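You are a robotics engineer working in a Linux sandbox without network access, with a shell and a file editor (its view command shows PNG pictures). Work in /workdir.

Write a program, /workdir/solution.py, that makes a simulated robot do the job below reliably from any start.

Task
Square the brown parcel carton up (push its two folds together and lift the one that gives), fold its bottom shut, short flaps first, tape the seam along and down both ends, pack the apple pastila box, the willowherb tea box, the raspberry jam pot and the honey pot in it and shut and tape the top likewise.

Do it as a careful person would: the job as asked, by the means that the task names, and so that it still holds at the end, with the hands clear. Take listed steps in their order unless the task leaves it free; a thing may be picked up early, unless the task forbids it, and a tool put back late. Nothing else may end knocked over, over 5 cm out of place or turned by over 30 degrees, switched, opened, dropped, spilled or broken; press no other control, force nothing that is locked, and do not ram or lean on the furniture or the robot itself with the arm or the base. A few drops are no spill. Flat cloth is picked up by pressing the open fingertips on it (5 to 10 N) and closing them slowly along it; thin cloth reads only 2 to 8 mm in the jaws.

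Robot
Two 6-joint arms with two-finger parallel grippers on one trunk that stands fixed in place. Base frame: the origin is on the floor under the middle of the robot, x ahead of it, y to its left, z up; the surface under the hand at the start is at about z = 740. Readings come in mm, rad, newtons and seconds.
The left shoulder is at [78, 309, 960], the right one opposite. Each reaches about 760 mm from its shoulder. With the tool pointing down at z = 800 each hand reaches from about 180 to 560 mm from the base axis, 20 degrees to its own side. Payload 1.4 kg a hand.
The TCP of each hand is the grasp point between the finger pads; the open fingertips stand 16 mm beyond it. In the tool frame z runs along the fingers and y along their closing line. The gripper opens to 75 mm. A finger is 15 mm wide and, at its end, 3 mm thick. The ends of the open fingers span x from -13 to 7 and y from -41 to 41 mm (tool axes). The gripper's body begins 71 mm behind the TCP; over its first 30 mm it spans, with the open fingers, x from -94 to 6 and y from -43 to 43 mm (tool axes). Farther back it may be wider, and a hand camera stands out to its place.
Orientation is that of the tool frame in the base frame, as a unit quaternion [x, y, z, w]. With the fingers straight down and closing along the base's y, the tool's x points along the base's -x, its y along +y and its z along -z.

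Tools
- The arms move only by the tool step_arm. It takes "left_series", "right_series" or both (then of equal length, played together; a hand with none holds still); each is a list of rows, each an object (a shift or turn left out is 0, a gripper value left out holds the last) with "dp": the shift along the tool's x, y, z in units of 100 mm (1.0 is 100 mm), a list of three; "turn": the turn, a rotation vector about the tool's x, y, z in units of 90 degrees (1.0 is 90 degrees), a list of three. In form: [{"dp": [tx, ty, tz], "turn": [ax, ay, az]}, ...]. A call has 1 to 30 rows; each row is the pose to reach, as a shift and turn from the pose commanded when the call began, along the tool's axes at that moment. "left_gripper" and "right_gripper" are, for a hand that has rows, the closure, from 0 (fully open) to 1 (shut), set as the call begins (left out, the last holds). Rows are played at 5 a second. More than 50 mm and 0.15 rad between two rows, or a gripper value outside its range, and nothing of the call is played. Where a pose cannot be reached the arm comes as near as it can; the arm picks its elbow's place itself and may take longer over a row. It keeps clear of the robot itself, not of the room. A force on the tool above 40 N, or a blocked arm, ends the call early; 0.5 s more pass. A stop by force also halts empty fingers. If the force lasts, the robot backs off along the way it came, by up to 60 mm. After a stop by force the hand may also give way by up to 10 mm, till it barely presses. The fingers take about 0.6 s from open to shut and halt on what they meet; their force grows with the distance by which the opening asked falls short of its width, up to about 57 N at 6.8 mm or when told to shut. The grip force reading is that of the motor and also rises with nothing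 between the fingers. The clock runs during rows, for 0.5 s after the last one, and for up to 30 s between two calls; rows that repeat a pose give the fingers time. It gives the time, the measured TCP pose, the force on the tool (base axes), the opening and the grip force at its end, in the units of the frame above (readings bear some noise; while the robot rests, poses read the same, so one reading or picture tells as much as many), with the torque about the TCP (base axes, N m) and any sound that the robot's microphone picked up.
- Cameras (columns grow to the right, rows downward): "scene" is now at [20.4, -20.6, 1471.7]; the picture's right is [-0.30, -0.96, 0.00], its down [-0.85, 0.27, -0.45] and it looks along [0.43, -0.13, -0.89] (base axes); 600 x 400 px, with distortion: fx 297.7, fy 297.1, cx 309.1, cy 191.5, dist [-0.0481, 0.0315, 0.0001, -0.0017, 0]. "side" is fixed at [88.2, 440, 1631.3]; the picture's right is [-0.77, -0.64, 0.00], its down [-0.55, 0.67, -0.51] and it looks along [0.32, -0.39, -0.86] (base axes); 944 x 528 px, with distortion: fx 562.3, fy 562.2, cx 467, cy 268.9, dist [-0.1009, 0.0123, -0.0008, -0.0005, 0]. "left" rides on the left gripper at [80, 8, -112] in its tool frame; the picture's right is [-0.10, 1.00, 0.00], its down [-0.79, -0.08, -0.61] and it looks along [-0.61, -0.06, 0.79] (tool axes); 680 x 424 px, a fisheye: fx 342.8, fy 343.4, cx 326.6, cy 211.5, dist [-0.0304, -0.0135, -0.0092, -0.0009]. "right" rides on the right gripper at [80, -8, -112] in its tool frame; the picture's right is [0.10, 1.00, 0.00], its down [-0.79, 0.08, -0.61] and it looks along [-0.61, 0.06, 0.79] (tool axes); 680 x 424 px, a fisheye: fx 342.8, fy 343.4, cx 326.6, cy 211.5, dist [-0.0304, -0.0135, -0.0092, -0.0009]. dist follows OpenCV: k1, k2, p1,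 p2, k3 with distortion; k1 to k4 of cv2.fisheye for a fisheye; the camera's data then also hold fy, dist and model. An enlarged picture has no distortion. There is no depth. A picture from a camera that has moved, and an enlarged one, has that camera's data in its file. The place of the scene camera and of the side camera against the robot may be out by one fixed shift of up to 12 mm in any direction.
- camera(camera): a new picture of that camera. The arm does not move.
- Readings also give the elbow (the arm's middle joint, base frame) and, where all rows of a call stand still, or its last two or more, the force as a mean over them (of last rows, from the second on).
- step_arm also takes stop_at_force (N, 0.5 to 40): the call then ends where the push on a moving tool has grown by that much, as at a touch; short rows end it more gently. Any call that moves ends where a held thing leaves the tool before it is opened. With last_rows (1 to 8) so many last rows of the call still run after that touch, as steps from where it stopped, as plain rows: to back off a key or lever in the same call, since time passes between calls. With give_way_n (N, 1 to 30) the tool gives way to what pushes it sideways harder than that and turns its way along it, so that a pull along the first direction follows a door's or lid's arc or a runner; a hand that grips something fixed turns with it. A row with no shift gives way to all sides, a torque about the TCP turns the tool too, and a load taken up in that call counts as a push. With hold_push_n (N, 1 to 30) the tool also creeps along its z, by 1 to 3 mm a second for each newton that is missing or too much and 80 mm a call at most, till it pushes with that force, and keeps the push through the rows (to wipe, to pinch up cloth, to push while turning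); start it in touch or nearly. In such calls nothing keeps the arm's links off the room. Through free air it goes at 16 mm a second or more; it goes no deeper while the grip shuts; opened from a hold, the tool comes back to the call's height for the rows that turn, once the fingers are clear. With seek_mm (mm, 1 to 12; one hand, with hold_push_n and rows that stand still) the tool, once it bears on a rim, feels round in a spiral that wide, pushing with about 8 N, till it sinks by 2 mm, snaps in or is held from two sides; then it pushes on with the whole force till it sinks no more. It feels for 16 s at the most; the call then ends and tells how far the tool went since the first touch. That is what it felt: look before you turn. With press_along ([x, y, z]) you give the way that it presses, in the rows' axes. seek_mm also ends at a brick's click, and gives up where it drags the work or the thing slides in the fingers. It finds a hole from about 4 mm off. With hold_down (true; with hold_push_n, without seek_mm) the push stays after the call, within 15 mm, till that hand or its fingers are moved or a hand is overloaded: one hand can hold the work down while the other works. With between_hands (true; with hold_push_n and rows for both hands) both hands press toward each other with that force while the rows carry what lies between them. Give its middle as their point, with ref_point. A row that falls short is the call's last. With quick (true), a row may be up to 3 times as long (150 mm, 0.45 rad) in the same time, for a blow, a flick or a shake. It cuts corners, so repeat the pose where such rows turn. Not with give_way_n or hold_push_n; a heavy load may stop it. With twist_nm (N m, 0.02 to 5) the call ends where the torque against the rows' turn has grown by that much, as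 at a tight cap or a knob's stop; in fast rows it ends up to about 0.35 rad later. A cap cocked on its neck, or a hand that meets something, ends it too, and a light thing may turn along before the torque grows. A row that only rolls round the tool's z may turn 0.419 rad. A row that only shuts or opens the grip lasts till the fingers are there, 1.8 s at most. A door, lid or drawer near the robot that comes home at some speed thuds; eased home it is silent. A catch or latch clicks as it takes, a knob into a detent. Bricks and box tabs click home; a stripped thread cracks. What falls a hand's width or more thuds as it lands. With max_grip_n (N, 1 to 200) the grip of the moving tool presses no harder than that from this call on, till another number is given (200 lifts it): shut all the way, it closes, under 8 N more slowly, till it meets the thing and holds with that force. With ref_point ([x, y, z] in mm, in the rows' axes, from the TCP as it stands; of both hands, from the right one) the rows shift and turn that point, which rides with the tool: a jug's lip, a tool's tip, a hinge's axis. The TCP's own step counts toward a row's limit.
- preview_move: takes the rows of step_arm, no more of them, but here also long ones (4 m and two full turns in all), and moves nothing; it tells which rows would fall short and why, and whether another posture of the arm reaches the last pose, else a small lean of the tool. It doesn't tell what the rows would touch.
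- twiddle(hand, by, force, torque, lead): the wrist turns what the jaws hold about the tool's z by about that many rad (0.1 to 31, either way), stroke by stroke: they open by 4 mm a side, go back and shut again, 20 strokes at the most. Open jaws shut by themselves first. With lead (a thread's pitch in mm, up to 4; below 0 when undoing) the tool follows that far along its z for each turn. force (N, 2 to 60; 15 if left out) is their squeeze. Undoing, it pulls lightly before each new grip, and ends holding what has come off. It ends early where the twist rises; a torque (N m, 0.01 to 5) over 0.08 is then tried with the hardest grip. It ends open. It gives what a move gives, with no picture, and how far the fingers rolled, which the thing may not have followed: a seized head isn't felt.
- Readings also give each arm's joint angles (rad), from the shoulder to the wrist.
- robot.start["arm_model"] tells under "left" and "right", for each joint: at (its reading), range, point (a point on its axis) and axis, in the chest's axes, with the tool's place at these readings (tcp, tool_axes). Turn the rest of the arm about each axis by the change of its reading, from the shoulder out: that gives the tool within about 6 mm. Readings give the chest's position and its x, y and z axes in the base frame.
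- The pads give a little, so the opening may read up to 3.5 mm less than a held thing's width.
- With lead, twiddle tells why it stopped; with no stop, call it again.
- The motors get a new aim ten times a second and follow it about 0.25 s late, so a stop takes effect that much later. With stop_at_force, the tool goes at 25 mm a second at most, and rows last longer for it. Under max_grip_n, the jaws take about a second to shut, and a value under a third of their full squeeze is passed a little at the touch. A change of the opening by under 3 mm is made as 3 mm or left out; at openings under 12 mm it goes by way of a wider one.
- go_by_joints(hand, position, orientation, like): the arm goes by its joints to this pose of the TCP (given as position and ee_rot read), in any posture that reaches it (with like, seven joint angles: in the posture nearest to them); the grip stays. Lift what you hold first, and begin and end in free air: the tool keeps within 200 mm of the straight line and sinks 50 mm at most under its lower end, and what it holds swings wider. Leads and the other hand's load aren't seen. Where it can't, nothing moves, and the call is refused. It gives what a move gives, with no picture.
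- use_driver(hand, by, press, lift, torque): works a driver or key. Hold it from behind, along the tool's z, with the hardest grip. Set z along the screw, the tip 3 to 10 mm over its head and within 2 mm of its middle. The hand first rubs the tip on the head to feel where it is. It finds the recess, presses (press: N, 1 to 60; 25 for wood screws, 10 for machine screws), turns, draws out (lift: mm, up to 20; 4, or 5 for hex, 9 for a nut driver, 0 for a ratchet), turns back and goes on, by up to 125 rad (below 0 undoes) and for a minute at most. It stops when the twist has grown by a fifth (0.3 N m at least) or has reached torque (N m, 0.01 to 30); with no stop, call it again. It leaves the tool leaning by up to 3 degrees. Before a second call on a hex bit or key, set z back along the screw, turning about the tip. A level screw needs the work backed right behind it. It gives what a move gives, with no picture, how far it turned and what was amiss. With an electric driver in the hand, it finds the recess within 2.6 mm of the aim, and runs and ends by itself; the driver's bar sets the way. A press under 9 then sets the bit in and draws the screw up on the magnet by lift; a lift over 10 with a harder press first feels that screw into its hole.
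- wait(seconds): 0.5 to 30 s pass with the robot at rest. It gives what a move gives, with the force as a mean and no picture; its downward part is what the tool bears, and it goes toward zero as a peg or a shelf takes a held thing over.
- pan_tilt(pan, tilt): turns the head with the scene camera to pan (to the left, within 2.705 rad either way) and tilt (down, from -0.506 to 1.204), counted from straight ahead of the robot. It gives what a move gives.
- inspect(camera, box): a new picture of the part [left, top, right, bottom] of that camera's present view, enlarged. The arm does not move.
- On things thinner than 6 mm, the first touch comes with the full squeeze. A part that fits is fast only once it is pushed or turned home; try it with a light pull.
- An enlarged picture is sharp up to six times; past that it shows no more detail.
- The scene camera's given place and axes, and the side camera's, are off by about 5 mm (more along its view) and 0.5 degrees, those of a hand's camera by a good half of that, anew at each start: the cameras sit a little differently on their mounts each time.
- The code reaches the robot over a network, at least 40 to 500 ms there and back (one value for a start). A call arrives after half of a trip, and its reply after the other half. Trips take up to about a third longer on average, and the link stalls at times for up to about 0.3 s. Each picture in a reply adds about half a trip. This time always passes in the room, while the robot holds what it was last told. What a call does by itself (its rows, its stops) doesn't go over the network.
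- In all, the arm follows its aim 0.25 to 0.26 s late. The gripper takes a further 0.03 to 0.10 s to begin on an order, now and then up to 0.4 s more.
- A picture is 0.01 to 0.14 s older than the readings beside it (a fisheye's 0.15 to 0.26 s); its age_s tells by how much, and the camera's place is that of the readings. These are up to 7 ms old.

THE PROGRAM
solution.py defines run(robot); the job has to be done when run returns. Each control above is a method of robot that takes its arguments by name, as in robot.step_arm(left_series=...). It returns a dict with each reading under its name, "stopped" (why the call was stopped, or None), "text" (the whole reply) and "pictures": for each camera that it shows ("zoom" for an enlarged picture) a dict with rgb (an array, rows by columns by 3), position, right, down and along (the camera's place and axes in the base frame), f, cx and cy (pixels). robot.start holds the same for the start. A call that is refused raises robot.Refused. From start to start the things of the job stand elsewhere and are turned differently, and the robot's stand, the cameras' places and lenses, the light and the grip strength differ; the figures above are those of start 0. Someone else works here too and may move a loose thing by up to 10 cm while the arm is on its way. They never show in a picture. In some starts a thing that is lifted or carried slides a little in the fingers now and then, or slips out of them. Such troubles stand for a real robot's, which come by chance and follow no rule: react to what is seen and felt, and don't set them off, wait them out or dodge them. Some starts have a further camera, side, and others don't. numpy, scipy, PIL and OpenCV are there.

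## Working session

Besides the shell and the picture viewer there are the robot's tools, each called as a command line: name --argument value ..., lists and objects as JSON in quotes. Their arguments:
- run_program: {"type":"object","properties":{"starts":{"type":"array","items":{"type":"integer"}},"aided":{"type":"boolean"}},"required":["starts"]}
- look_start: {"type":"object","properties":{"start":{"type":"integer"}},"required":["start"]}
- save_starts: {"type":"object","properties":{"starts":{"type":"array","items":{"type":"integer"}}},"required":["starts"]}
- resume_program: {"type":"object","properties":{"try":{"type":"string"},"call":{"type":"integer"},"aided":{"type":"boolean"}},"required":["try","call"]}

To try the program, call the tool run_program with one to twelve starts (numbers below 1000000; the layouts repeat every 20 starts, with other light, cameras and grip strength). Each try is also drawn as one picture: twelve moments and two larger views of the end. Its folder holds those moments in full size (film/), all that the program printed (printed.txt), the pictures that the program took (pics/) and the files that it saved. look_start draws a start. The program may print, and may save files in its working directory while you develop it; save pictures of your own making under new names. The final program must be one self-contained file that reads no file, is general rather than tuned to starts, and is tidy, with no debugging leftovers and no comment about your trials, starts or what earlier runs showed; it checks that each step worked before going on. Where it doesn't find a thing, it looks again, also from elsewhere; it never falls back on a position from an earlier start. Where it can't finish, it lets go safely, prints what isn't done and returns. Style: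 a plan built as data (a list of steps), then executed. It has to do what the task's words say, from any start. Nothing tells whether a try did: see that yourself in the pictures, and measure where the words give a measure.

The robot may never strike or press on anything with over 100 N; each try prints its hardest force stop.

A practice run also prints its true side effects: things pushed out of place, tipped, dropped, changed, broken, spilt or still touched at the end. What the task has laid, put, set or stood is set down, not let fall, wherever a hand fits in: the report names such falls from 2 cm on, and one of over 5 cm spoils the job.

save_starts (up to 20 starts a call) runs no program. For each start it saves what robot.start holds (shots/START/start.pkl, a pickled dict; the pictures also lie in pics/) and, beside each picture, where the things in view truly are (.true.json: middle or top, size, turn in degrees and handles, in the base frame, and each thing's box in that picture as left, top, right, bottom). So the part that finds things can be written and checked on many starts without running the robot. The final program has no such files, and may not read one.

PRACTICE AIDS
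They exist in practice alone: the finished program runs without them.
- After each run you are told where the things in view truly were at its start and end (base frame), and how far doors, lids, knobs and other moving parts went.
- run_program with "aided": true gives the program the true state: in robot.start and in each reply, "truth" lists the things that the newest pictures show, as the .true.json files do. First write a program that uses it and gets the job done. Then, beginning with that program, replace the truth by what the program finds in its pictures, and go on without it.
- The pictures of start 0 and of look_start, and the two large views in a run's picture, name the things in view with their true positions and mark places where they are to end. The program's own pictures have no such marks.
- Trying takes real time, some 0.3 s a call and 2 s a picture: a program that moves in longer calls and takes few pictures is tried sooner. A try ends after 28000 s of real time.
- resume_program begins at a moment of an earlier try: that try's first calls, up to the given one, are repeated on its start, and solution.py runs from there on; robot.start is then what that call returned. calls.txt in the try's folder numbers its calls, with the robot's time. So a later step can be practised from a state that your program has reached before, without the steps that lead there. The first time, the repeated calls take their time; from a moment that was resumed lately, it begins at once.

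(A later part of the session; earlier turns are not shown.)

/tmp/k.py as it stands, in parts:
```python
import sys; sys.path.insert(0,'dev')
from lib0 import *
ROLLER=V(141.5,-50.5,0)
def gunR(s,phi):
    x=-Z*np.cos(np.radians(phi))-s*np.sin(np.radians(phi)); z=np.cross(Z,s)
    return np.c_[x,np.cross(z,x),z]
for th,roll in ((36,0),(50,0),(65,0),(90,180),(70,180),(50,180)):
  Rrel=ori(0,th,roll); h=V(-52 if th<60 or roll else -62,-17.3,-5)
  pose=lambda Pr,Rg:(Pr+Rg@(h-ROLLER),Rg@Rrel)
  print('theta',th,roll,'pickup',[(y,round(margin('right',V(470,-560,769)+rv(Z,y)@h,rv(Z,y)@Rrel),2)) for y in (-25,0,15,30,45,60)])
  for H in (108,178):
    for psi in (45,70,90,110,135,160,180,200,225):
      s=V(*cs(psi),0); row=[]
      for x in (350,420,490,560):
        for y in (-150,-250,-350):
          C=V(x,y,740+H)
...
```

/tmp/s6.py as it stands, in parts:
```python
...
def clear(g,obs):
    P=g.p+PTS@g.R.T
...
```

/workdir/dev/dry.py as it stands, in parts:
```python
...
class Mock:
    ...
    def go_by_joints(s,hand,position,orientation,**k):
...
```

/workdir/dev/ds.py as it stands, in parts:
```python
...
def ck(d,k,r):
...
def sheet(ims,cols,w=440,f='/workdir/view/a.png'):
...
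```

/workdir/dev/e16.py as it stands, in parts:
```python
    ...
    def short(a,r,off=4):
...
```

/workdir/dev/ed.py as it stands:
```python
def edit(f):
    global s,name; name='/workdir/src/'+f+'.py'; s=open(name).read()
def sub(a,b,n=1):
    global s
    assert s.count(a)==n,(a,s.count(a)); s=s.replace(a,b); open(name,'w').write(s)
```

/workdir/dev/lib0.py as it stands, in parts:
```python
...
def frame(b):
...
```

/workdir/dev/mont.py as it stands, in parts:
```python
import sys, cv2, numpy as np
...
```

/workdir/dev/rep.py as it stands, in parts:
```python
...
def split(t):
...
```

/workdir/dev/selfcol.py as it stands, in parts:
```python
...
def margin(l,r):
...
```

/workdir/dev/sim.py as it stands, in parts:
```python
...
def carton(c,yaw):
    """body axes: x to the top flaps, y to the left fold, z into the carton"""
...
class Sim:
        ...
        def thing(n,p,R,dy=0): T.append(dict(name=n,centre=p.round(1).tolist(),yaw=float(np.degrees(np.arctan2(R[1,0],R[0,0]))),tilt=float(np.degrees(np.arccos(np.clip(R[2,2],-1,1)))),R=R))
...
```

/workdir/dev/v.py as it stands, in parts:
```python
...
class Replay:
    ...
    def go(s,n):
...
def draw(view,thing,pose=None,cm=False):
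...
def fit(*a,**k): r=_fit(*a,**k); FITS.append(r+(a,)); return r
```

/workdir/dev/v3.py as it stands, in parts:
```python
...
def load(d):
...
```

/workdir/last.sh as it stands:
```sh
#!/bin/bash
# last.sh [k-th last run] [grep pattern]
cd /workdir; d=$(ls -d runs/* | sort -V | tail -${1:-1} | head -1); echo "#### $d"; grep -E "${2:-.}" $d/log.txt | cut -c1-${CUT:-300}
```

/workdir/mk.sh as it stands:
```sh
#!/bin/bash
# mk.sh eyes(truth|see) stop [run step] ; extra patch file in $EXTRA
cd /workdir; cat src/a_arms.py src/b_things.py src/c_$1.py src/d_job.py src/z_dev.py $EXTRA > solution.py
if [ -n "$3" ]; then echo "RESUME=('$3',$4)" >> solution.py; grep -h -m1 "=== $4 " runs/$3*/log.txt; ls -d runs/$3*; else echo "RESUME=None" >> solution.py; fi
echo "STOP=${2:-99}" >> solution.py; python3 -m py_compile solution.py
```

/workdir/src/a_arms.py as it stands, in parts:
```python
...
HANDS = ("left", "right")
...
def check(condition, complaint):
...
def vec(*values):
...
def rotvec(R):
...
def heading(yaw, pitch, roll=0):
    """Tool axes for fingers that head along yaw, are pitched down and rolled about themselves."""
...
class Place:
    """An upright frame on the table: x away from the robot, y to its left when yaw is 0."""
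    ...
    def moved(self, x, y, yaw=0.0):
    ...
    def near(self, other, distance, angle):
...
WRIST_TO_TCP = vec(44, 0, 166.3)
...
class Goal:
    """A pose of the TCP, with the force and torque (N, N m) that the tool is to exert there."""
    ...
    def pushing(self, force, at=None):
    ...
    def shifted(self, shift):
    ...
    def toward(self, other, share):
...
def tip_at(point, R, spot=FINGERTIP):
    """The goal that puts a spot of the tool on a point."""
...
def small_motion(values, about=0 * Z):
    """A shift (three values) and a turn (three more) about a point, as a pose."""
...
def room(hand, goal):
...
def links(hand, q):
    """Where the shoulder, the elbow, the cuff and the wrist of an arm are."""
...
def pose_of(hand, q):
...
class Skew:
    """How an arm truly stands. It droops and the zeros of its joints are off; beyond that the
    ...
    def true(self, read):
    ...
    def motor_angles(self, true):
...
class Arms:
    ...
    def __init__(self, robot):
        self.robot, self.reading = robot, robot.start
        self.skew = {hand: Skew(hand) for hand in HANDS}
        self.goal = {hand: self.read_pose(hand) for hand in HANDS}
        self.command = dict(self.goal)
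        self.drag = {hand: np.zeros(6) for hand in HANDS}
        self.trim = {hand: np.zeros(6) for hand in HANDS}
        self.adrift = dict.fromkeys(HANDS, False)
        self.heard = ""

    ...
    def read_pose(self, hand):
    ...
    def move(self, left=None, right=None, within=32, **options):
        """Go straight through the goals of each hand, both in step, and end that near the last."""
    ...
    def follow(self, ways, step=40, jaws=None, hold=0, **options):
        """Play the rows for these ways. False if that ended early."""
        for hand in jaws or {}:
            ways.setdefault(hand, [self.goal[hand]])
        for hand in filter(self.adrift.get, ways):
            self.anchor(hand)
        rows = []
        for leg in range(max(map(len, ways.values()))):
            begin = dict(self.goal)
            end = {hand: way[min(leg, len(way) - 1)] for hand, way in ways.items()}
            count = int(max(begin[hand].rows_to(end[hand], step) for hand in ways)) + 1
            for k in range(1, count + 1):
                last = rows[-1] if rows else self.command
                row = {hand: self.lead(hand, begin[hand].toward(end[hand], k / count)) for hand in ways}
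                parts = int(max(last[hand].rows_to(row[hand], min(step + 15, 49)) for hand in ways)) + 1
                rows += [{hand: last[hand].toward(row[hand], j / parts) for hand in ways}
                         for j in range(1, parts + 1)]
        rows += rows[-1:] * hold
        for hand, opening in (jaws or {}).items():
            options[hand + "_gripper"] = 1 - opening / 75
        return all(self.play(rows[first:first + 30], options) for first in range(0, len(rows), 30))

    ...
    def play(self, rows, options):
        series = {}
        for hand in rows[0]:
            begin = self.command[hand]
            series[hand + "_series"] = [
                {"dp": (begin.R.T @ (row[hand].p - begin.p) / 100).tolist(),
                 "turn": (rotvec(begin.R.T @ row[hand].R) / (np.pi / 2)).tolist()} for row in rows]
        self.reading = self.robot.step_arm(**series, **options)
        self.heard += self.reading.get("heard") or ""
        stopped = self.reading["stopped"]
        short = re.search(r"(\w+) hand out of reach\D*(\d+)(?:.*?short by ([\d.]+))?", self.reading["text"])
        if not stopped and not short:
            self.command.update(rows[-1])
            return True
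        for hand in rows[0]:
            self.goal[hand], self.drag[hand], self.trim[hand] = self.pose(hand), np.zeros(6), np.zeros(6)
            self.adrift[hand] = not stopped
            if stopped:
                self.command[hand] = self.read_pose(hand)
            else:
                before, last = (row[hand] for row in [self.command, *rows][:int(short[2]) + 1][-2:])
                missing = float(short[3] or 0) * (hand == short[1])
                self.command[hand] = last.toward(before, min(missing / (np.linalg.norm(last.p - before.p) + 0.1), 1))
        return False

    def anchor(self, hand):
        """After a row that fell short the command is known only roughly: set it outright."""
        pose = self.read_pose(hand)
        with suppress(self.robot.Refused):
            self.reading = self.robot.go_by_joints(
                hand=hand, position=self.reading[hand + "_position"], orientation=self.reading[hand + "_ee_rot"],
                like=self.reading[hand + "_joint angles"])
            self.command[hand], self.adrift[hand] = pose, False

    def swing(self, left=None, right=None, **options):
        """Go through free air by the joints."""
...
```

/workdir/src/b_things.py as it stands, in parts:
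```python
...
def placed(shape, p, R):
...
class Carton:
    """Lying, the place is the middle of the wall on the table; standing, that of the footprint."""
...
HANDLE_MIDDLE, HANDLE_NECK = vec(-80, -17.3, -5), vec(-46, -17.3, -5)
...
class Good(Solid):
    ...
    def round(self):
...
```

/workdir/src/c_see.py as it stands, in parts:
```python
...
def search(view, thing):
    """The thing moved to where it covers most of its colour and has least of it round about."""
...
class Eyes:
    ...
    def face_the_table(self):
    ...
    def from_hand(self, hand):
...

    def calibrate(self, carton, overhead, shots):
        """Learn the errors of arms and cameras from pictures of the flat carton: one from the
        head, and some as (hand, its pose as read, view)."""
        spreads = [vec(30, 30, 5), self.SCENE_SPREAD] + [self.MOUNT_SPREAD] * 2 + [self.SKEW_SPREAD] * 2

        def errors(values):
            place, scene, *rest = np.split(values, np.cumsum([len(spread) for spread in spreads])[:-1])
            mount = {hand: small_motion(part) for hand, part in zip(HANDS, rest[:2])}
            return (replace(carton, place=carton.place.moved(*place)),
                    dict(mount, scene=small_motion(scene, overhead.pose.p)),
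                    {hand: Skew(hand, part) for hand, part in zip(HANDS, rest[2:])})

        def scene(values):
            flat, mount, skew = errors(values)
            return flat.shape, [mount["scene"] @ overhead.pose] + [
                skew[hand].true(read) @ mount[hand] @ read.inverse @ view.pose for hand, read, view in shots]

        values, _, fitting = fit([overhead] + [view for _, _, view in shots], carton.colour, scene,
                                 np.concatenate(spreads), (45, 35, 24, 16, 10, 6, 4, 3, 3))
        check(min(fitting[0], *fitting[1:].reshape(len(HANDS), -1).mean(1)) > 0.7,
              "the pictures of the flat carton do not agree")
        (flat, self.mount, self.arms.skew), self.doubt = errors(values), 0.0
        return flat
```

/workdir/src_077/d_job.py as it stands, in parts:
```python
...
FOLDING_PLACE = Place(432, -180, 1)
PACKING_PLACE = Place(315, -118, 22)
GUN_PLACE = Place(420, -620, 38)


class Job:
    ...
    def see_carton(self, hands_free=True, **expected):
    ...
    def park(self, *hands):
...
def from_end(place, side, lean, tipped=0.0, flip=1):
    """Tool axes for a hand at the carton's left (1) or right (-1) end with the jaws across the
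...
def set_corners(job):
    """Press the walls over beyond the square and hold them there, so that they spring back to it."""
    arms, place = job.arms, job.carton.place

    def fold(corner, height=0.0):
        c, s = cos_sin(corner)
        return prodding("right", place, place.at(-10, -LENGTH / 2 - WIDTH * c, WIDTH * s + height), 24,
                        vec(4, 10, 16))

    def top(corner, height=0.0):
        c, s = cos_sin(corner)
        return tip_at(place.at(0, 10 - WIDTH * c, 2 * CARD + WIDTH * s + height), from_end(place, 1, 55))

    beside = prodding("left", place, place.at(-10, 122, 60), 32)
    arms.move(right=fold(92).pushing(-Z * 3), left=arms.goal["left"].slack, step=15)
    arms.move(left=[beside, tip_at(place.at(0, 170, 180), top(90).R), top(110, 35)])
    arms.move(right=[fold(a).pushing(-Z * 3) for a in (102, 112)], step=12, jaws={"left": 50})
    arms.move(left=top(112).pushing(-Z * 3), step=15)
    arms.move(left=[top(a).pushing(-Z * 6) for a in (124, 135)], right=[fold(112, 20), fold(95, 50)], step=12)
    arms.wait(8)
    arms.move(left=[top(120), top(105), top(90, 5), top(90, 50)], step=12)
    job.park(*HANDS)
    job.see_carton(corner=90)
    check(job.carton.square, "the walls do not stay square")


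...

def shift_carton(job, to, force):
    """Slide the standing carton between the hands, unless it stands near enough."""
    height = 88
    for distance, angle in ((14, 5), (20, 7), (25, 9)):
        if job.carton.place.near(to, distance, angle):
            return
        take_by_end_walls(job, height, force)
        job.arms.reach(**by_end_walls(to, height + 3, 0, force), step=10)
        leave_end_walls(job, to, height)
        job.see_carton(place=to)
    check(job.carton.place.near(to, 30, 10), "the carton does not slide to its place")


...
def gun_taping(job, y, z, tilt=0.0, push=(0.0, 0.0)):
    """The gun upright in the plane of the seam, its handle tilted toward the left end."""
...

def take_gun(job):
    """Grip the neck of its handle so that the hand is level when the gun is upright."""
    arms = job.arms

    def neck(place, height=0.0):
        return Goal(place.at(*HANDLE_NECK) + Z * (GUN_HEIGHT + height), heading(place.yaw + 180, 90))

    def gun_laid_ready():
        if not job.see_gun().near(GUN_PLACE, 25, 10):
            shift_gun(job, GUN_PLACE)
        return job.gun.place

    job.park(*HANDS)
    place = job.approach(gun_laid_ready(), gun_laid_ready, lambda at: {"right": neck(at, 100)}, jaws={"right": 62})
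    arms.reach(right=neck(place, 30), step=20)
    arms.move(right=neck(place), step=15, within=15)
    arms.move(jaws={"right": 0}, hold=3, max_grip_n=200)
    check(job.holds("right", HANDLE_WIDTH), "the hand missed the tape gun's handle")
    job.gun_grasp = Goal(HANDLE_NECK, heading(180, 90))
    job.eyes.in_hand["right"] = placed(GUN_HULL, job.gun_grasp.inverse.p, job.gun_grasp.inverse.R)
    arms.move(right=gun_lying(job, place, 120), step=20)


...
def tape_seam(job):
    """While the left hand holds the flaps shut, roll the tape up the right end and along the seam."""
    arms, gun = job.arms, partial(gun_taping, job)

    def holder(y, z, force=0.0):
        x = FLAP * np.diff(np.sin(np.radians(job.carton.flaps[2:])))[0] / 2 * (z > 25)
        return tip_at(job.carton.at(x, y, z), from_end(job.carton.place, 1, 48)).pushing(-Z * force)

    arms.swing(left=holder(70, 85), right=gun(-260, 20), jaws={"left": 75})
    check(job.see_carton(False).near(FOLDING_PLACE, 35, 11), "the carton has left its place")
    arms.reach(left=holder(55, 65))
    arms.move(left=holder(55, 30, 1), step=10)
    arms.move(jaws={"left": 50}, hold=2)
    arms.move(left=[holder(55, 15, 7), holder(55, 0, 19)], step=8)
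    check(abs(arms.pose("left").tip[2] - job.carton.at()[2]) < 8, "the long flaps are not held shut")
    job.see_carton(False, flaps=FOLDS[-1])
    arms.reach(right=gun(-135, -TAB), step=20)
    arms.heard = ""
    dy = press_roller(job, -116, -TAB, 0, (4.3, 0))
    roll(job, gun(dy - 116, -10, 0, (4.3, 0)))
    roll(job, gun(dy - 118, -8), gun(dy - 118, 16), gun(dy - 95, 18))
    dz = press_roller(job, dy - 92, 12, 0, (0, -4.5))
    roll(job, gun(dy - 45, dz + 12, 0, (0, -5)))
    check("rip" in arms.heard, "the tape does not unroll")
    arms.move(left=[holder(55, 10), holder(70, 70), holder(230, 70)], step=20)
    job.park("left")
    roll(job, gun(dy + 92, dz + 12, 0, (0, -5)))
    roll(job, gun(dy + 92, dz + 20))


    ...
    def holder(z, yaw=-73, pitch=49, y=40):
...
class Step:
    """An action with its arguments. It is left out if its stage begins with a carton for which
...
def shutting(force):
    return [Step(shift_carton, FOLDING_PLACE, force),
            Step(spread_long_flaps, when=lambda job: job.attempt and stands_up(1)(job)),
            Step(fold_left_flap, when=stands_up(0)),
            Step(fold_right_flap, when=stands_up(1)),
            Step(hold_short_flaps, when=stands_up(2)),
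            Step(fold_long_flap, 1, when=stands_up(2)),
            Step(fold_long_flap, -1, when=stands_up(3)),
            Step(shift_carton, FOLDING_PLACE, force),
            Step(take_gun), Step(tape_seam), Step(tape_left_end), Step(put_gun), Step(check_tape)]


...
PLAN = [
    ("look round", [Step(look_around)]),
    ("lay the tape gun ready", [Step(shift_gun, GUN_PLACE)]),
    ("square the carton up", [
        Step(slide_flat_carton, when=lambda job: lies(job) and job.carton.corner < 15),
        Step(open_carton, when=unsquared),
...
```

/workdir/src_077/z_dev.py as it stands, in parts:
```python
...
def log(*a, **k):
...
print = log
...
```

resume_program --try "078_start18" --call 516 --aided true

```text
start 18: the program ran to its end; ended at 1166 s after 10 calls; force stops 0; side effects: parcel gun is still touched; picture: runs/081_start18/film.png
truly, at the start (base frame, mm): brown parcel carton middle [459.0, -155.0, 742.0], turned -79.0 degrees; apple pastila box middle [487.0, 107.0, 765.0], turned -91.0 degrees; brown parcel carton inside top [415.0, -163.0, 813.0], turned -79.0 degrees; willowherb tea box middle [571.0, 105.0, 783.0], turned -91.0 degrees; raspberry jam pot middle [400.0, 152.0, 785.0], turned -91.0 degrees; honey pot middle [398.0, 64.0, 785.0], turned -91.0 degrees; brown parcel carton left bottom flap middle [372.0, -141.0, 748.0], turned to 0.0 degrees (shut 90.0, open 0.0); brown parcel carton front bottom flap middle [374.0, -171.0, 742.0], turned to 0.0 degrees (shut 90.0, open 0.0); brown parcel carton left wall middle [453.0, -125.0, 748.0], turned to 2.0 degrees (shut 90.0, open 0.0); parcel goods board middle [479.0, 107.0, 744.0], turned -91.0 degrees; brown parcel carton back bottom flap middle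 [401.0, -309.0, 751.0], turned to 0.0 degrees (shut 90.0, open 0.0); brown parcel carton right bottom flap middle [410.0, -337.0, 744.0], turned to -0.0 degrees (shut 90.0, open 0.0); brown parcel carton back wall middle [485.0, -292.0, 751.0], turned to 178.0 degrees (shut 90.0, open 0.0); brown parcel carton left top flap middle [534.0, -109.0, 748.0], turned to 0.0 degrees (shut 90.0, open 0.0); brown parcel carton front top flap middle [543.0, -138.0, 742.0], turned to 0.0 degrees (shut 90.0, open 0.0); brown parcel carton right wall middle [491.0, -322.0, 744.0], turned to 2.0 degrees (shut 90.0, open 0.0)
truly, at the end (base frame, mm): brown parcel carton middle [504.0, -196.0, 792.0], turned -91.0 degrees; apple pastila box middle [400.0, -149.0, 765.0], turned -92.0 degrees; brown parcel carton inside top [432.0, -194.0, 748.0], turned -91.0 degrees; willowherb tea box middle [461.0, -143.0, 782.0], turned -97.0 degrees; raspberry jam pot middle [400.0, -251.0, 784.0], turned -77.0 degrees; honey pot middle [462.0, -250.0, 784.0], turned 105.0 degrees; parcel goods board middle [479.0, 107.0, 744.0], turned -91.0 degrees; red tape gun middle [438.0, 64.0, 831.0], turned -92.0 degrees; brown parcel carton left wall middle [434.0, -92.0, 792.0], turned to 89.8 degrees (shut 90.0, open 0.0); brown parcel carton left top flap middle [434.0, -128.0, 839.0], turned to 90.0 degrees (shut 90.0, open 0.0); brown parcel carton left bottom flap middle [434.0, -128.0, 745.0], turned to 89.7 degrees (shut 90.0, open 0.0); brown parcel carton front top flap middle [468.0, -195.0, 843.0], turned to 90.3 degrees (shut 90.0, open 0.0); brown parcel carton back top flap middle [396.0, -193.0, 843.0], turned to 90.3 degrees (shut 90.0, open 0.0); brown parcel carton back wall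 middle [360.0, -193.0, 792.0], turned to 90.2 degrees (shut 90.0, open 0.0); brown parcel carton front bottom flap middle [468.0, -195.0, 742.0], turned to 90.0 degrees (shut 90.0, open 0.0); brown parcel carton back bottom flap middle [396.0, -193.0, 742.0], turned to 90.0 degrees (shut 90.0, open 0.0)
truly, parts that move: brown parcel carton left bottom flap turns from 90 (shut) to 0 (open) degrees: 0 at the start, -0.9 to 107 on the way, 89.7 at the end; brown parcel carton front bottom flap turns from 90 (shut) to 0 (open) degrees: 0 at the start, -0.8 to 90.3 on the way, 90 at the end; brown parcel carton left wall turns from 90 (shut) to 0 (open) degrees: 2 at the start, 2 to 135 on the way, 89.8 at the end; brown parcel carton back bottom flap turns from 90 (shut) to 0 (open) degrees: 0 at the start, -3.3 to 90.3 on the way, 90 at the end; brown parcel carton right bottom flap turns from 90 (shut) to 0 (open) degrees: -0 at the start, -0 to 90 on the way, 89.7 at the end; brown parcel carton back wall turns from 90 (shut) to 0 (open) degrees: 178 at the start, 45 to 178 on the way, 90.2 at the end; brown parcel carton left top flap turns from 90 (shut) to 0 (open) degrees: 0 at the start, -0.4 to 104.2 on the way, 90 at the end; brown parcel carton front top flap turns from 90 (shut) to 0 (open) degrees: 0 at the start, -2.6 to 90.3 on the way, 90.3 at the end
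[396.4, 122.7, 846.0] [ 70.1  75.4   0.   78.8 -74.8 164.  -89.4]
(3, 0, 0) every row is in reach
(15, 0, 0) every row is in reach
(0, 0, 5) right hand would fall short: r
(0, 0, 15) right hand would fall short: r
(0, -15, 0) right hand would fall short: r
(0, 15, 0) every row is in reach
(0, 0, -5) every row is in reach
(0, 0, 0) it found no way there; nothing moved
(4, 0, 4) ok [396.8, 123.4, 841.8]
```

```bash
cd /workdir && cat runs/081*/printed.txt | cut -c1-250
```

```text
[396.4, 122.7, 846.0] [ 70.1  75.4   0.   78.8 -74.8 164.  -89.4]
(3, 0, 0) every row is in reach
(15, 0, 0) every row is in reach
(0, 0, 5) right hand would fall short: r
(0, 0, 15) right hand would fall short: r
(0, -15, 0) right hand would fall short: r
(0, 15, 0) every row is in reach
(0, 0, -5) every row is in reach
(0, 0, 0) it found no way there; nothing moved
(4, 0, 4) ok [396.8, 123.4, 841.8]
```

```bash
cd /workdir && grep -h -o "row [0-9]*: [a-z' ]*" runs/0[67]*/log.txt | sed 's/row [0-9]*//' | sort | uniq -c; cat dev/h1.py | head -20; cat > /tmp/t.py <<'EOF'
exec(open('/workdir/dev/v.py').read())
src=open('/workdir/dev/selfcol.py').read().split('\n',1)[1]; exec(src)
cal=pickle.load(open('view/cal.pkl','rb'))
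class J: pass
job=J(); job.gun_grasp=Goal(HANDLE_NECK, heading(180, 90))
for d,x in cal.items():
    sk={'left':Skew('left',x['v'][21:33]),'right':Skew('right',x['v'][33:45])}; o=d[5:].ljust(12)+f"{sk['left'].zeros[3]:5.1f}{sk['right'].zeros[3]:5.1f}"
    for mv in [(0,0,0),(0,0,-4),(10,0,-3),(20,0,-6)]:
        job.carton=Carton(FOLDING_PLACE.moved(*mv),'top',90)
        cmd=lambda h,g: pose_of(h,sk[h].motor_angles(g))
        az=np.degrees(sk['right'].motor_angles(gun_taping(job,126,-55,92))[0])
        h1=tip_at(job.carton.at(0,55,0), from_end(job.carton.place, 1, 48)); h2=tip_at(job.carton.at(-15,40,1), heading(-73,49,-66))
        r0=min(room('right',cmd('right',gun_taping(job,y,z))) for y,z in((-135,-52),(-260,20),(92,12)))
        job.carton=Carton(FOLDING_PLACE.moved(*mv),'bottom',90)
        h3=tip_at(job.carton.at(-15,40,1), heading(-73,49,-66))
        m=margin(cmd('left',h3),cmd('right',gun_taping(job,116,-10,92)))[0]
        o+=f" | az{az:3.0f} rm{room('left',cmd('left',h1)):5.2f}{room('left',cmd('left',h2)):5.2f}{r0:5.2f} m{m[0]:3d}"
    print(o)
EOF
python3 /tmp/t.py
```

```text
      3 : joint 
     16 : the arm would meet the other arm
     29 : the arm would meet the robot's body
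exec(open('/workdir/dev/k.py').read())
class J: pass
job=J(); job.gun_grasp=Goal(HANDLE_NECK, heading(180, 90))
def cmd(h,g):
    q=joints(h,g); return pose_of(h,q+jacobian(h,q).T@g.wrench/STIFFNESS)
def rs(g,gun=True):
    A=sph('right',g,22); Rg=g.R@job.gun_grasp.R.T
    return A+(L['gunsph'](g.p+Rg@(ROLLER-job.gun_grasp.p),Rg) if gun else [])
CARDS=[(np.array([700+(z-740)*.3,y,z]),10,'card') for y in range(-175,260,30) for z in range(760,1050,30)]
071_start2    2.1 -0.3 | az 67 rm 0.76 0.75 0.21 m 47 | az 65 rm 0.64 0.74 0.17 m 47 | az 64 rm 0.59 0.67 0.21 m 43 | az 62 rm 0.42 0.58 0.21 m 40
072_start4   -4.4 -3.0 | az 67 rm 0.54 0.54 0.25 m 28 | az 65 rm 0.42 0.53 0.20 m 26 | az 64 rm 0.37 0.46 0.24 m 21 | az 62 rm 0.23 0.36 0.24 m 16
072_start5   -2.8 -1.7 | az 66 rm 0.68 0.67 0.23 m 44 | az 64 rm 0.57 0.66 0.18 m 44 | az 64 rm 0.52 0.59 0.23 m 39 | az 61 rm 0.35 0.50 0.23 m 36
072_start6    1.2  3.6 | az 68 rm 0.73 0.72 0.19 m 44 | az 66 rm 0.61 0.71 0.14 m 42 | az 66 rm 0.56 0.64 0.18 m 37 | az 64 rm 0.39 0.55 0.19 m 32
072_start7   -6.5 -2.1 | az 65 rm 0.51 0.51 0.23 m 33 | az 63 rm 0.41 0.50 0.18 m 32 | az 63 rm 0.37 0.43 0.23 m 28 | az 60 rm 0.22 0.36 0.23 m 24
072_start8   -2.2  0.9 | az 68 rm 0.69 0.68 0.21 m 40 | az 66 rm 0.57 0.67 0.16 m 39 | az 66 rm 0.53 0.60 0.21 m 35 | az 63 rm 0.36 0.51 0.21 m 31
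072_start9   -3.3  0.3 | az 68 rm 0.62 0.62 0.21 m 36 | az 66 rm 0.50 0.60 0.16 m 34 | az 65 rm 0.46 0.53 0.21 m 29 | az 63 rm 0.28 0.44 0.21 m 23
073_start10   0.2  1.0 | az 68 rm 0.71 0.70 0.21 m 43 | az 66 rm 0.60 0.69 0.16 m 42 | az 66 rm 0.55 0.62 0.21 m 37 | az 63 rm 0.39 0.54 0.21 m 33
073_start11  -4.0  0.5 | az 67 rm 0.66 0.66 0.20 m 46 | az 65 rm 0.54 0.65 0.15 m 44 | az 64 rm 0.49 0.57 0.20 m 40 | az 62 rm 0.31 0.49 0.20 m 35
073_start12   1.8  1.7 | az 67 rm 0.78 0.77 0.21 m 51 | az 65 rm 0.67 0.76 0.16 m 48 | az 65 rm 0.62 0.69 0.21 m 46 | az 62 rm 0.46 0.61 0.21 m 44
073_start13  -0.8 -1.4 | az 67 rm 0.72 0.72 0.23 m 49 | az 65 rm 0.61 0.71 0.18 m 49 | az 65 rm 0.56 0.64 0.23 m 44 | az 62 rm 0.39 0.55 0.23 m 42
073_start14   1.0  1.2 | az 67 rm 0.75 0.74 0.21 m 48 | az 65 rm 0.63 0.72 0.16 m 46 | az 64 rm 0.59 0.65 0.21 m 43 | az 62 rm 0.42 0.57 0.21 m 40
073_start15  -0.9 -3.2 | az 66 rm 0.71 0.70 0.23 m 44 | az 64 rm 0.60 0.69 0.18 m 45 | az 64 rm 0.55 0.62 0.23 m 40 | az 61 rm 0.39 0.54 0.23 m 38
075_start16  -0.2 -1.4 | az 67 rm 0.75 0.74 0.23 m 47 | az 65 rm 0.64 0.73 0.18 m 46 | az 65 rm 0.59 0.66 0.23 m 43 | az 62 rm 0.42 0.58 0.23 m 40
075_start17  -2.5  1.1 | az 67 rm 0.66 0.66 0.21 m 41 | az 65 rm 0.54 0.64 0.16 m 39 | az 65 rm 0.50 0.57 0.20 m 35 | az 63 rm 0.33 0.48 0.20 m 29
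075_start19  -0.6  0.2 | az 67 rm 0.73 0.73 0.23 m 47 | az 65 rm 0.62 0.71 0.18 m 46 | az 65 rm 0.58 0.65 0.23 m 42 | az 62 rm 0.41 0.56 0.23 m 39
076_start11  -3.5  0.5 | az 67 rm 0.66 0.66 0.20 m 45 | az 65 rm 0.54 0.65 0.16 m 44 | az 64 rm 0.49 0.57 0.20 m 40 | az 62 rm 0.31 0.48 0.20 m 35
076_start18  -0.2  8.8 | az 72 rm 0.74 0.74 0.16 m 26 | az 69 rm 0.63 0.72 0.12 m 37 | az 69 rm 0.58 0.65 0.16 m 34 | az 66 rm 0.42 0.57 0.16 m 27
```

```bash
cd /workdir && cat > /tmp/x3.py <<'EOF'
def probe(job):
    arms=job.arms; r=arms.robot.robot; job.park(*HANDS); job.eyes.face_the_table()
    arms.swing(right=pose_of('right',np.radians([48,-17,142,-46,141,2])))
    arms.swing(right=pose_of('right',np.radians([58,50,90,-50,148,-89])))
    c=arms.command['right']; out=[]
    def prev(gs):
        rows=[{"dp": (c.R.T @ (g.p - c.p) / 100).tolist(),"turn": (rotvec(c.R.T @ g.R) / (np.pi / 2)).tolist()} for g in gs]
        return r.preview_move(right_series=rows)['text']
    R=heading(0,0,-89)
    for z in range(1100,819,-35):
        o=''
        for y in range(-30,211,30):
            xs=list(range(300,180,-4))
            t=prev([Goal(vec(x,y,z)+R@WRIST_TO_TCP,R) for x in xs])
            m=re.search(r'row (\d+): (.*?);',t); o+=f" {xs[int(m[1])-1]}{m[2][-1]}" if m else '  -  '
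        log(z,o)
PLAN[:]=[('probe',[Step(probe)])]
EOF
EXTRA=/tmp/x3.py ./mk.sh see; cat > /tmp/t.py <<'EOF'
exec(open('/workdir/dev/v.py').read())
class J: pass
job=J(); job.gun_grasp=Goal(HANDLE_NECK, heading(180, 90))
for e in('top','bottom'):
  job.carton=Carton(FOLDING_PLACE,e,90)
  for a in [(92,12),(100,25,45),(112,22,92),(128,15,92),(116,-10,92),(116,-55,92),(150,-35,60),(180,0,30),(180,50)]:
    g=gun_taping(job,*a); print(a,g.p-g.R@WRIST_TO_TCP)
EOF
python3 /tmp/t.py
```

```text
(92, 12) [ 269.7 -124.  1091.5]
(100, 25, 45) [ 266.5   57.4 1060.2]
(112, 22, 92) [264.7 161.7 895.1]
(128, 15, 92) [264.4 177.6 888.1]
(116, -10, 92) [264.6 165.6 863.1]
(116, -55, 92) [264.6 165.6 818.1]
(150, -35, 60) [264.9 151.  957.5]
(180, 0, 30) [ 266.1   84.1 1065.1]
(180, 50) [ 268.2  -36.  1129.5]
(92, 12) [ 269.7 -124.  1158.5]
(100, 25, 45) [ 266.5   57.4 1127.2]
(112, 22, 92) [264.7 161.7 962.1]
(128, 15, 92) [264.4 177.6 955.1]
(116, -10, 92) [264.6 165.6 930.1]
(116, -55, 92) [264.6 165.6 885.1]
(150, -35, 60) [ 264.9  151.  1024.5]
(180, 0, 30) [ 266.1   84.1 1132.1]
(180, 50) [ 268.2  -36.  1196.5]
```

run_program --starts '[18]' --aided true

```text
start 18: the program ran to its end; ended at 41 s after 88 calls; force stops 0; side effects: none; picture: runs/082_start18/film.png
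truly, at the start (base frame, mm): brown parcel carton middle [459.0, -155.0, 742.0], turned -79.0 degrees; apple pastila box middle [487.0, 107.0, 765.0], turned -91.0 degrees; brown parcel carton inside top [415.0, -163.0, 813.0], turned -79.0 degrees; willowherb tea box middle [571.0, 105.0, 783.0], turned -91.0 degrees; raspberry jam pot middle [400.0, 152.0, 785.0], turned -91.0 degrees; honey pot middle [398.0, 64.0, 785.0], turned -91.0 degrees; brown parcel carton left bottom flap middle [372.0, -141.0, 748.0], turned to 0.0 degrees (shut 90.0, open 0.0); brown parcel carton front bottom flap middle [374.0, -171.0, 742.0], turned to 0.0 degrees (shut 90.0, open 0.0); brown parcel carton left wall middle [453.0, -125.0, 748.0], turned to 2.0 degrees (shut 90.0, open 0.0); parcel goods board middle [479.0, 107.0, 744.0], turned -91.0 degrees; brown parcel carton back bottom flap middle [401.0, -309.0, 751.0], turned to 0.0 degrees (shut 90.0, open 0.0); brown parcel carton right bottom flap middle [410.0, -337.0, 744.0], turned to -0.0 degrees (shut 90.0, open 0.0); brown parcel carton back wall middle [485.0, -292.0, 751.0], turned to 178.0 degrees (shut 90.0, open 0.0); brown parcel carton left top flap middle [534.0, -109.0, 748.0], turned to 0.0 degrees (shut 90.0, open 0.0); brown parcel carton front top flap middle [543.0, -138.0, 742.0], turned to 0.0 degrees (shut 90.0, open 0.0); brown parcel carton right wall middle [491.0, -322.0, 744.0], turned to 2.0 degrees (shut 90.0, open 0.0)
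truly, at the end (base frame, mm): brown parcel carton middle [459.0, -155.0, 742.0], turned -79.0 degrees; apple pastila box middle [487.0, 107.0, 765.0], turned -91.0 degrees; brown parcel carton inside top [415.0, -163.0, 813.0], turned -79.0 degrees; willowherb tea box middle [571.0, 105.0, 783.0], turned -91.0 degrees; raspberry jam pot middle [400.0, 152.0, 785.0], turned -91.0 degrees; honey pot middle [398.0, 64.0, 785.0], turned -91.0 degrees; parcel goods board middle [479.0, 107.0, 744.0], turned -91.0 degrees; parcel leaflet middle [780.0, 44.0, 873.0], turned -79.0 degrees; brown parcel carton left top flap middle [534.0, -109.0, 748.0], turned to 0.0 degrees (shut 90.0, open 0.0); brown parcel carton left wall middle [453.0, -125.0, 748.0], turned to 2.0 degrees (shut 90.0, open 0.0); brown parcel carton front top flap middle [543.0, -138.0, 742.0], turned to 0.0 degrees (shut 90.0, open 0.0); brown parcel carton left bottom flap middle [372.0, -141.0, 748.0], turned to 0.0 degrees (shut 90.0, open 0.0); brown parcel carton front bottom flap middle [374.0, -171.0, 742.0], turned to 0.0 degrees (shut 90.0, open 0.0); brown parcel carton back top flap middle [570.0, -276.0, 751.0], turned to 0.0 degrees (shut 90.0, open 0.0); brown parcel carton back wall middle [485.0, -292.0, 751.0], turned to 178.0 degrees (shut 90.0, open 0.0); brown parcel carton right top flap middle [572.0, -306.0, 744.0], turned to -0.0 degrees (shut 90.0, open 0.0)
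truly, parts that move: brown parcel carton left bottom flap turns from 90 (shut) to 0 (open) degrees: 0 at the start, 0 to 0 on the way, 0 at the end; brown parcel carton front bottom flap turns from 90 (shut) to 0 (open) degrees: 0 at the start, 0 to 0 on the way, 0 at the end; brown parcel carton left wall turns from 90 (shut) to 0 (open) degrees: 2 at the start, 2 to 2 on the way, 2 at the end; brown parcel carton back bottom flap turns from 90 (shut) to 0 (open) degrees: 0 at the start, 0 to 0 on the way, 0 at the end; brown parcel carton right bottom flap turns from 90 (shut) to 0 (open) degrees: -0 at the start, -0 to -0 on the way, -0 at the end; brown parcel carton back wall turns from 90 (shut) to 0 (open) degrees: 178 at the start, 178 to 178 on the way, 178 at the end; brown parcel carton left top flap turns from 90 (shut) to 0 (open) degrees: 0 at the start, 0 to 0 on the way, 0 at the end; brown parcel carton front top flap turns from 90 (shut) to 0 (open) degrees: 0 at the start, 0 to 0 on the way, 0 at the end
```

```bash
cd /workdir && CUT=160 ./last.sh
```

```text
#### runs/082_start18
=== 0 @0 probe t=0 cpu=1
[1] park:878 L(282,483,962) e(0,1,-2) F(0,0,0) o75 R(193,-576,973) e(2,-4,-1) F(0,0,-2) o75 | c(459,-155,742) y11 t0
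[4] probe:1685 R(416,-118,1112) e(2,-1,-2) F(2,1,1) o75 | c(459,-155,742) y11 t0
[5] probe:1686 R(508,78,982) e(1,-2,2) F(-2,-3,0) o75 | c(459,-155,742) y11 t0
1100   -    -    -    -    -    -    -    -    -  
1065   -    -    -    -    -    -    -    -    -  
1030   -    -    -    -    -    -    -    -    -  
995   -    -    -    -    -    -    -    -    -  
960   -    -    -    -    -    -    -    -    -  
925   -    -    -    -    -    -    -    -    -  
890  276) 220) 228y 224y 220y 220y 216y 216y 216y
855  300) 284) 244y 240y 236y 236y 232y 232y 232y
820  300) 300) 272) 240y 240y 236y 232y 232y 232y
=== 1 @5 ALL DONE t=14
```

```bash
cd /workdir && python3 - <<'EOF'
exec(open('/workdir/dev/ed.py').read())
edit('a_arms')
sub("""        self.adrift = dict.fromkeys(HANDS, False)
""","""        self.adrift = {}                              # the way out for each hand that has fallen short
""")
sub("""        for hand in filter(self.adrift.get, ways):""","""        for hand in ways.keys() & self.adrift.keys():""")
sub("""            self.adrift[hand] = not stopped
""","")
sub("""                self.command[hand] = last.toward(before, min(missing / (np.linalg.norm(last.p - before.p) + 0.1), 1))
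""","""                self.command[hand] = last.toward(before, min(missing / (np.linalg.norm(last.p - before.p) + 0.1), 1))
                self.adrift[hand] = 18 * X * (hand == short[1] and "robot's body" in self.reading["text"])
""")
sub("""        pose = self.read_pose(hand)
        with suppress(self.robot.Refused):
            self.reading = self.robot.go_by_joints(
                hand=hand, position=self.reading[hand + "_position"], orientation=self.reading[hand + "_ee_rot"],
                like=self.reading[hand + "_joint angles"])
            self.command[hand], self.adrift[hand] = pose, False
""","""        for shift in (self.adrift[hand], 10 * Z, 10 * X):
            pose = self.read_pose(hand).shifted(shift)
            with suppress(self.robot.Refused):
                self.reading = self.robot.go_by_joints(
                    hand=hand, position=pose.p.tolist(), orientation=self.reading[hand + "_ee_rot"],
                    like=self.reading[hand + "_joint angles"])
                self.command[hand], self.goal[hand] = pose, self.skew[hand].true(pose)
                del self.adrift[hand]
                return
""")
edit('d_job')
sub("""def shift_carton(job, to, force):
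    \"\"\"Slide the standing carton between the hands, unless it stands near enough.\"\"\"
    height = 88
    for distance, angle in ((14, 5), (20, 7), (25, 9)):
        if job.carton.place.near(to, distance, angle):
""","""def shift_carton(job, to, force, suits=lambda place: True):
    \"\"\"Slide the standing carton between the hands, unless it stands near enough.\"\"\"
    height = 88
    for distance, angle in ((14, 5), (20, 7), (25, 9)):
        if job.carton.place.near(to, distance, angle) and suits(job.carton.place):
""")
sub('''def take_gun(job):''','''def make_room_for_gun(job, force):
    """Slide the carton to where the right arm clears the trunk with the gun at the left end."""
    def clearance(place):
        hand = Goal(place.at(5, 302, 78), heading(place.yaw, 0, -92))
        return links("right", job.arms.skew["right"].motor_angles(hand))[-1][0] - WRIST_LEAST_X

    lack = np.clip(40 - clearance(FOLDING_PLACE), 0, 60)
    shift_carton(job, FOLDING_PLACE.moved(0.4 * lack, 0, -0.1 * lack), force, lambda place: clearance(place) > 14)


def take_gun(job):''')
sub("""GUN_PLACE = Place(420, -620, 38)
""","""GUN_PLACE = Place(420, -620, 38)
WRIST_LEAST_X = 234.0                                 # of an arm that reaches low across the trunk
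""")
sub("""            Step(shift_carton, FOLDING_PLACE, force),
            Step(take_gun)""","""            Step(make_room_for_gun, force),
            Step(take_gun)""")
sub("""    arms.swing(left=holder(70, 85), right=gun(-260, 20), jaws={"left": 75})
    check(job.see_carton(False).near(FOLDING_PLACE, 35, 11), "the carton has left its place")""","""    arms.swing(left=holder(70, 85), right=gun(-260, 20), jaws={"left": 75})
    check(job.carton.place.near(job.see_carton(False), 15, 4), "the carton has left its place")""")
sub("(4.3, 0)","(4.8, 0)",2)
sub("""    arms.move(right=fold(92).pushing(-Z * 3), left""","""    arms.move(right=fold(92).pushing(-Z * 5), left""")
EOF
grep -n -A1 "take_gun.*o22" runs/078*/log.txt runs/076*/log.txt | cut -c1-70 | head -20; ls runs/078*/v19[1-5]* runs/078*/v4[78]?_right* runs/076_start11/v*right*
```

```text
runs/078_start18/log.txt:184:[189] take_gun:1281 R(394,-663,747) e(0,0
runs/078_start18/log.txt:185:[190] take_gun:1285 R(394,-665,864) e(0,-
runs/078_start18/log.txt:186:[193] take_gun:1686 R(452,-477,1123) e(-1
runs/078_start18/log.txt-187-=== 15 @195 tape_seam t=441 cpu=12
--
runs/078_start18/log.txt:256:[257] take_gun:1281 R(397,-663,748) e(0,-
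runs/078_start18/log.txt:257:[258] take_gun:1285 R(396,-665,866) e(-1,
runs/078_start18/log.txt:258:[261] take_gun:1686 R(455,-484,1122) e(0,
runs/078_start18/log.txt-259-=== 15 @263 tape_seam t=588 cpu=14 retry
--
runs/078_start18/log.txt:490:[477] take_gun:1281 R(396,-662,747) e(-1,
runs/078_start18/log.txt:491:[478] take_gun:1285 R(395,-664,862) e(-2,
runs/078_start18/log.txt:492:[481] take_gun:1686 R(452,-483,1055) e(-1
runs/078_start18/log.txt-493-=== 42 @483 tape_seam t=1081 cpu=21
--
runs/076_start11/log.txt:153:[161] take_gun:1273 R(396,-664,748) e(1,-
runs/076_start11/log.txt:154:[162] take_gun:1277 R(396,-664,866) e(1,-
runs/076_start11/log.txt:155:[165] take_gun:1678 R(456,-473,1124) e(1,
runs/076_start11/log.txt-156-=== 15 @167 tape_seam t=374 cpu=8
--
runs/076_start11/v024_right.png
runs/076_start11/v026_right.png
runs/076_start11/v028_right.png
runs/076_start11/v030_right.png
runs/076_start11/v032_right.png
runs/076_start11/v034_right.png
runs/076_start11/v036_right.png
runs/076_start11/v038_right.png
runs/076_start11/v163_right.png
runs/076_start11/v166_right.png
runs/076_start11/v211_right.png
runs/076_start11/v388_right.png
runs/076_start11/v392_right.png
runs/076_start11/v438_right.png
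runs/078_start18/v191_right.png
runs/078_start18/v192_zoom.png
runs/078_start18/v194_right.png
runs/078_start18/v195_zoom.png
runs/078_start18/v479_right.png
runs/078_start18/v482_right.png
```

```bash
cd /workdir && python3 dev/mont.py view/a.png 3 500 runs/078_start18/v191_right.png runs/078_start18/v194_right.png runs/078_start18/v195_zoom.png runs/076_start11/v163_right.png runs/076_start11/v166_right.png runs/076_start11/v167_zoom.png runs/078_start18/v192_zoom.png runs/078_start18/v483_zoom.png runs/076_start11/v393_zoom.png
```

```text
(no output)
```

View /workdir/view/a.png

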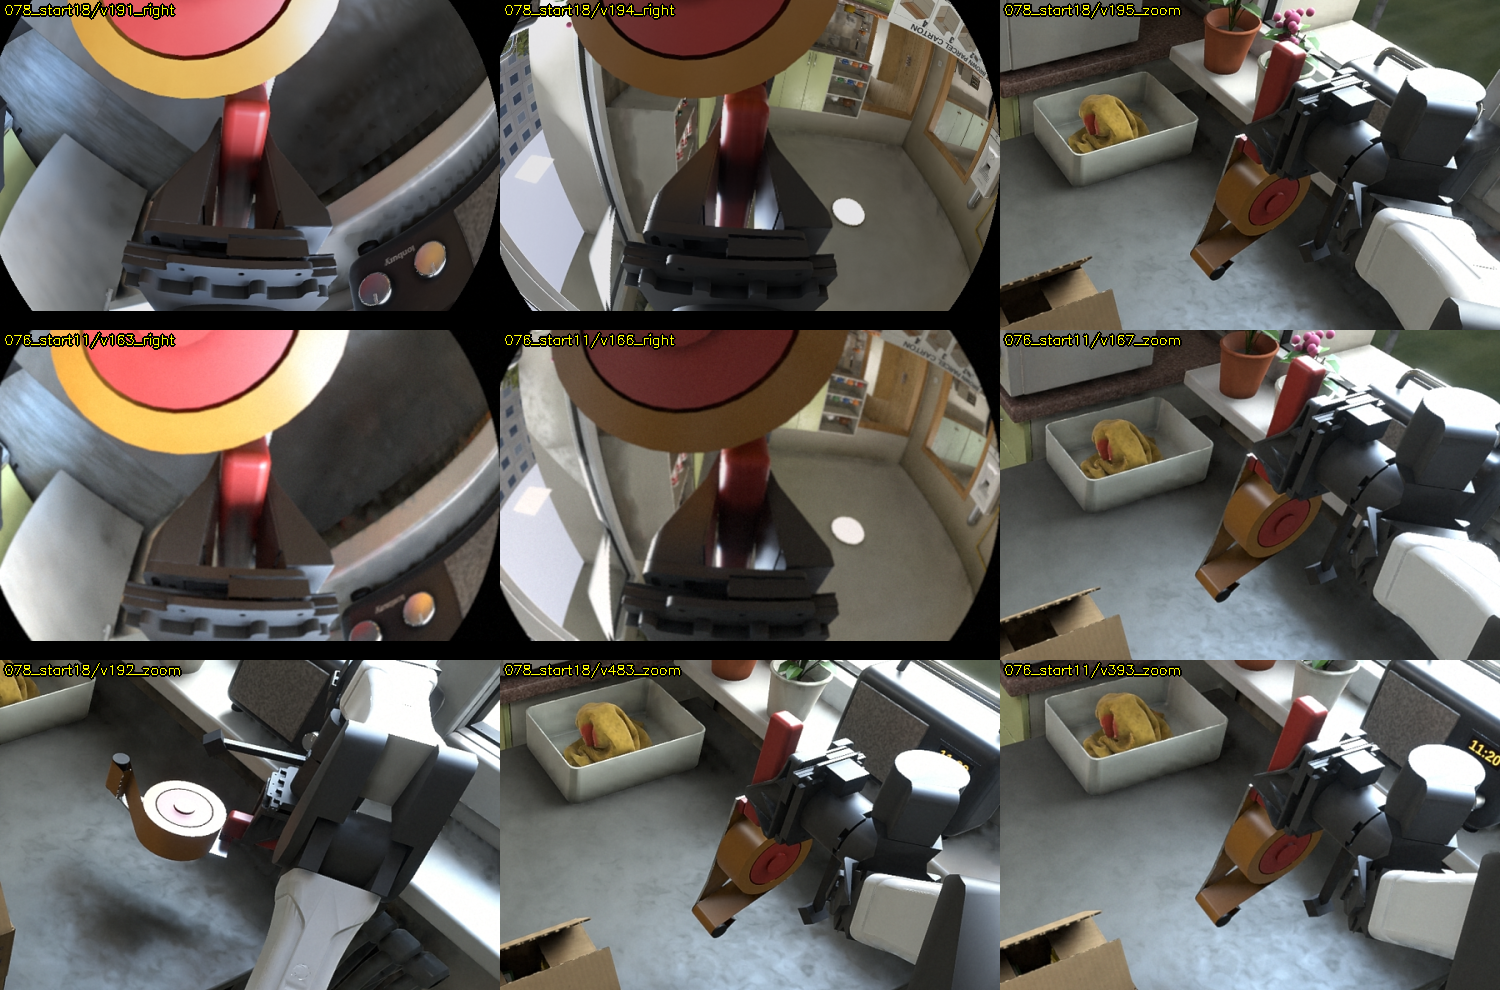

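```bash
cd /workdir && python3 - <<'EOF'
exec(open('/workdir/dev/ed.py').read())
edit('c_see')
sub('''    def calibrate(self, carton, overhead, shots):''','''    def find_held(self, hand, thing, seat, spread, swings=(0,)):
        """A held thing's pose in the tool's frame. From the given seat it may have slid, and
        swung about the jaws' line, by the spread (x, y, z, angle) and by one of the swings."""
        self.in_hand[hand] = None
        view, tool, trials = self.from_hand(hand), self.arms.pose(hand), []

        def slid(by):
            return small_motion(np.r_[by[:3], 0, swing + by[3], 0]) @ seat

        def scene(by):
            return placed(thing.own_shape, slid(by).p, slid(by).R), [tool.inverse @ view.pose]

        for swing in swings:
            by, _, (fitting,) = fit([view], thing.colour, scene, spread, (40, 30, 20, 12, 8, 6))
            trials.append((fitting - abs(swing) / 300, slid(by)))
        fitting, found = max(trials, key=lambda trial: trial[0])
        return found if fitting > 0.45 else None

    def calibrate(self, carton, overhead, shots):''')
EOF
cat > dev/held.py <<'EOF'
exec(open('/workdir/dev/ds.py').read())
ims=[]
for a in sys.argv[1:]:
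    d,ns=a.split(':'); d='runs/'+d; r=Replay(d); job=ck(d,1,r); r.arms.skew=job.arms.skew; r.eyes.mount=job.eyes.mount
    seat=Goal(HANDLE_NECK, heading(180, 90)).inverse
    for k,n in enumerate(map(int,ns.split(','))):
        FITS.clear(); r.go(n); s=r.eyes.find_held('right',Gun,seat,vec(2,1,2,8) if k else vec(6,3,5,.5),(0,-14,-28) if k else (0,))
        if s is None: print(a,n,'none',[f[2] for f in FITS]); s=seat
        m=s@seat.inverse; print(a,n,m.p,np.degrees(rotvec(m.R)),[(f[0],round(f[2][0],2)) for f in FITS]); seat=s
        v=r.eyes.from_hand('right'); P=r.arms.pose('right')@s
        class T: colour='orange'; shape=placed(Gun.own_shape,P.p,P.R)
        ims.append(draw(v,T))
sheet(ims,3,500)
EOF
python3 dev/held.py 078_start18:191,194 078_start18:479,482 076_start11:163,166
```

```text
078_start18:191,194 191 none [array([0.])]
078_start18:191,194 191 [0. 0. 0.] [0. 0. 0.] [(array([0., 0., 0., 0.]), np.float64(0.0))]
078_start18:191,194 194 [-3.2  1.2 -0.7] [  0.  -26.3  -0. ] [(array([-0.7,  0.6,  0. ,  0.7]), np.float64(0.12)), (array([ -3.2,   1.2,  -0.7, -12.3]), np.float64(0.8)), (array([-3.3,  1.2, -1.5,  1.1]), np.float64(0.77))]
078_start18:479,482 479 none [array([0.])]
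078_start18:479,482 479 [0. 0. 0.] [0. 0. 0.] [(array([0., 0., 0., 0.]), np.float64(0.0))]
078_start18:479,482 482 [-0.8  1.1  1.3] [  0.  -24.1   0. ] [(array([ 0.5,  0.8,  0.1, -2.3]), np.float64(0.18)), (array([ -0.8,   1.1,   1.3, -10.1]), np.float64(0.78)), (array([-1.8,  1.3, -0.7,  1.9]), np.float64(0.8))]
076_start11:163,166 163 none [array([0.])]
076_start11:163,166 163 [0. 0. 0.] [0. 0. 0.] [(array([0., 0., 0., 0.]), np.float64(0.0))]
076_start11:163,166 166 [-1.8 -1.9  1.4] [  0.  -18.8   0. ] [(array([-0. , -0.1,  0.3, -5.7]), np.float64(0.04)), (array([-1.8, -1.9,  1.4, -4.8]), np.float64(0.62)), (array([-2.1, -1.9,  0.9,  8.7]), np.float64(0.59))]
```

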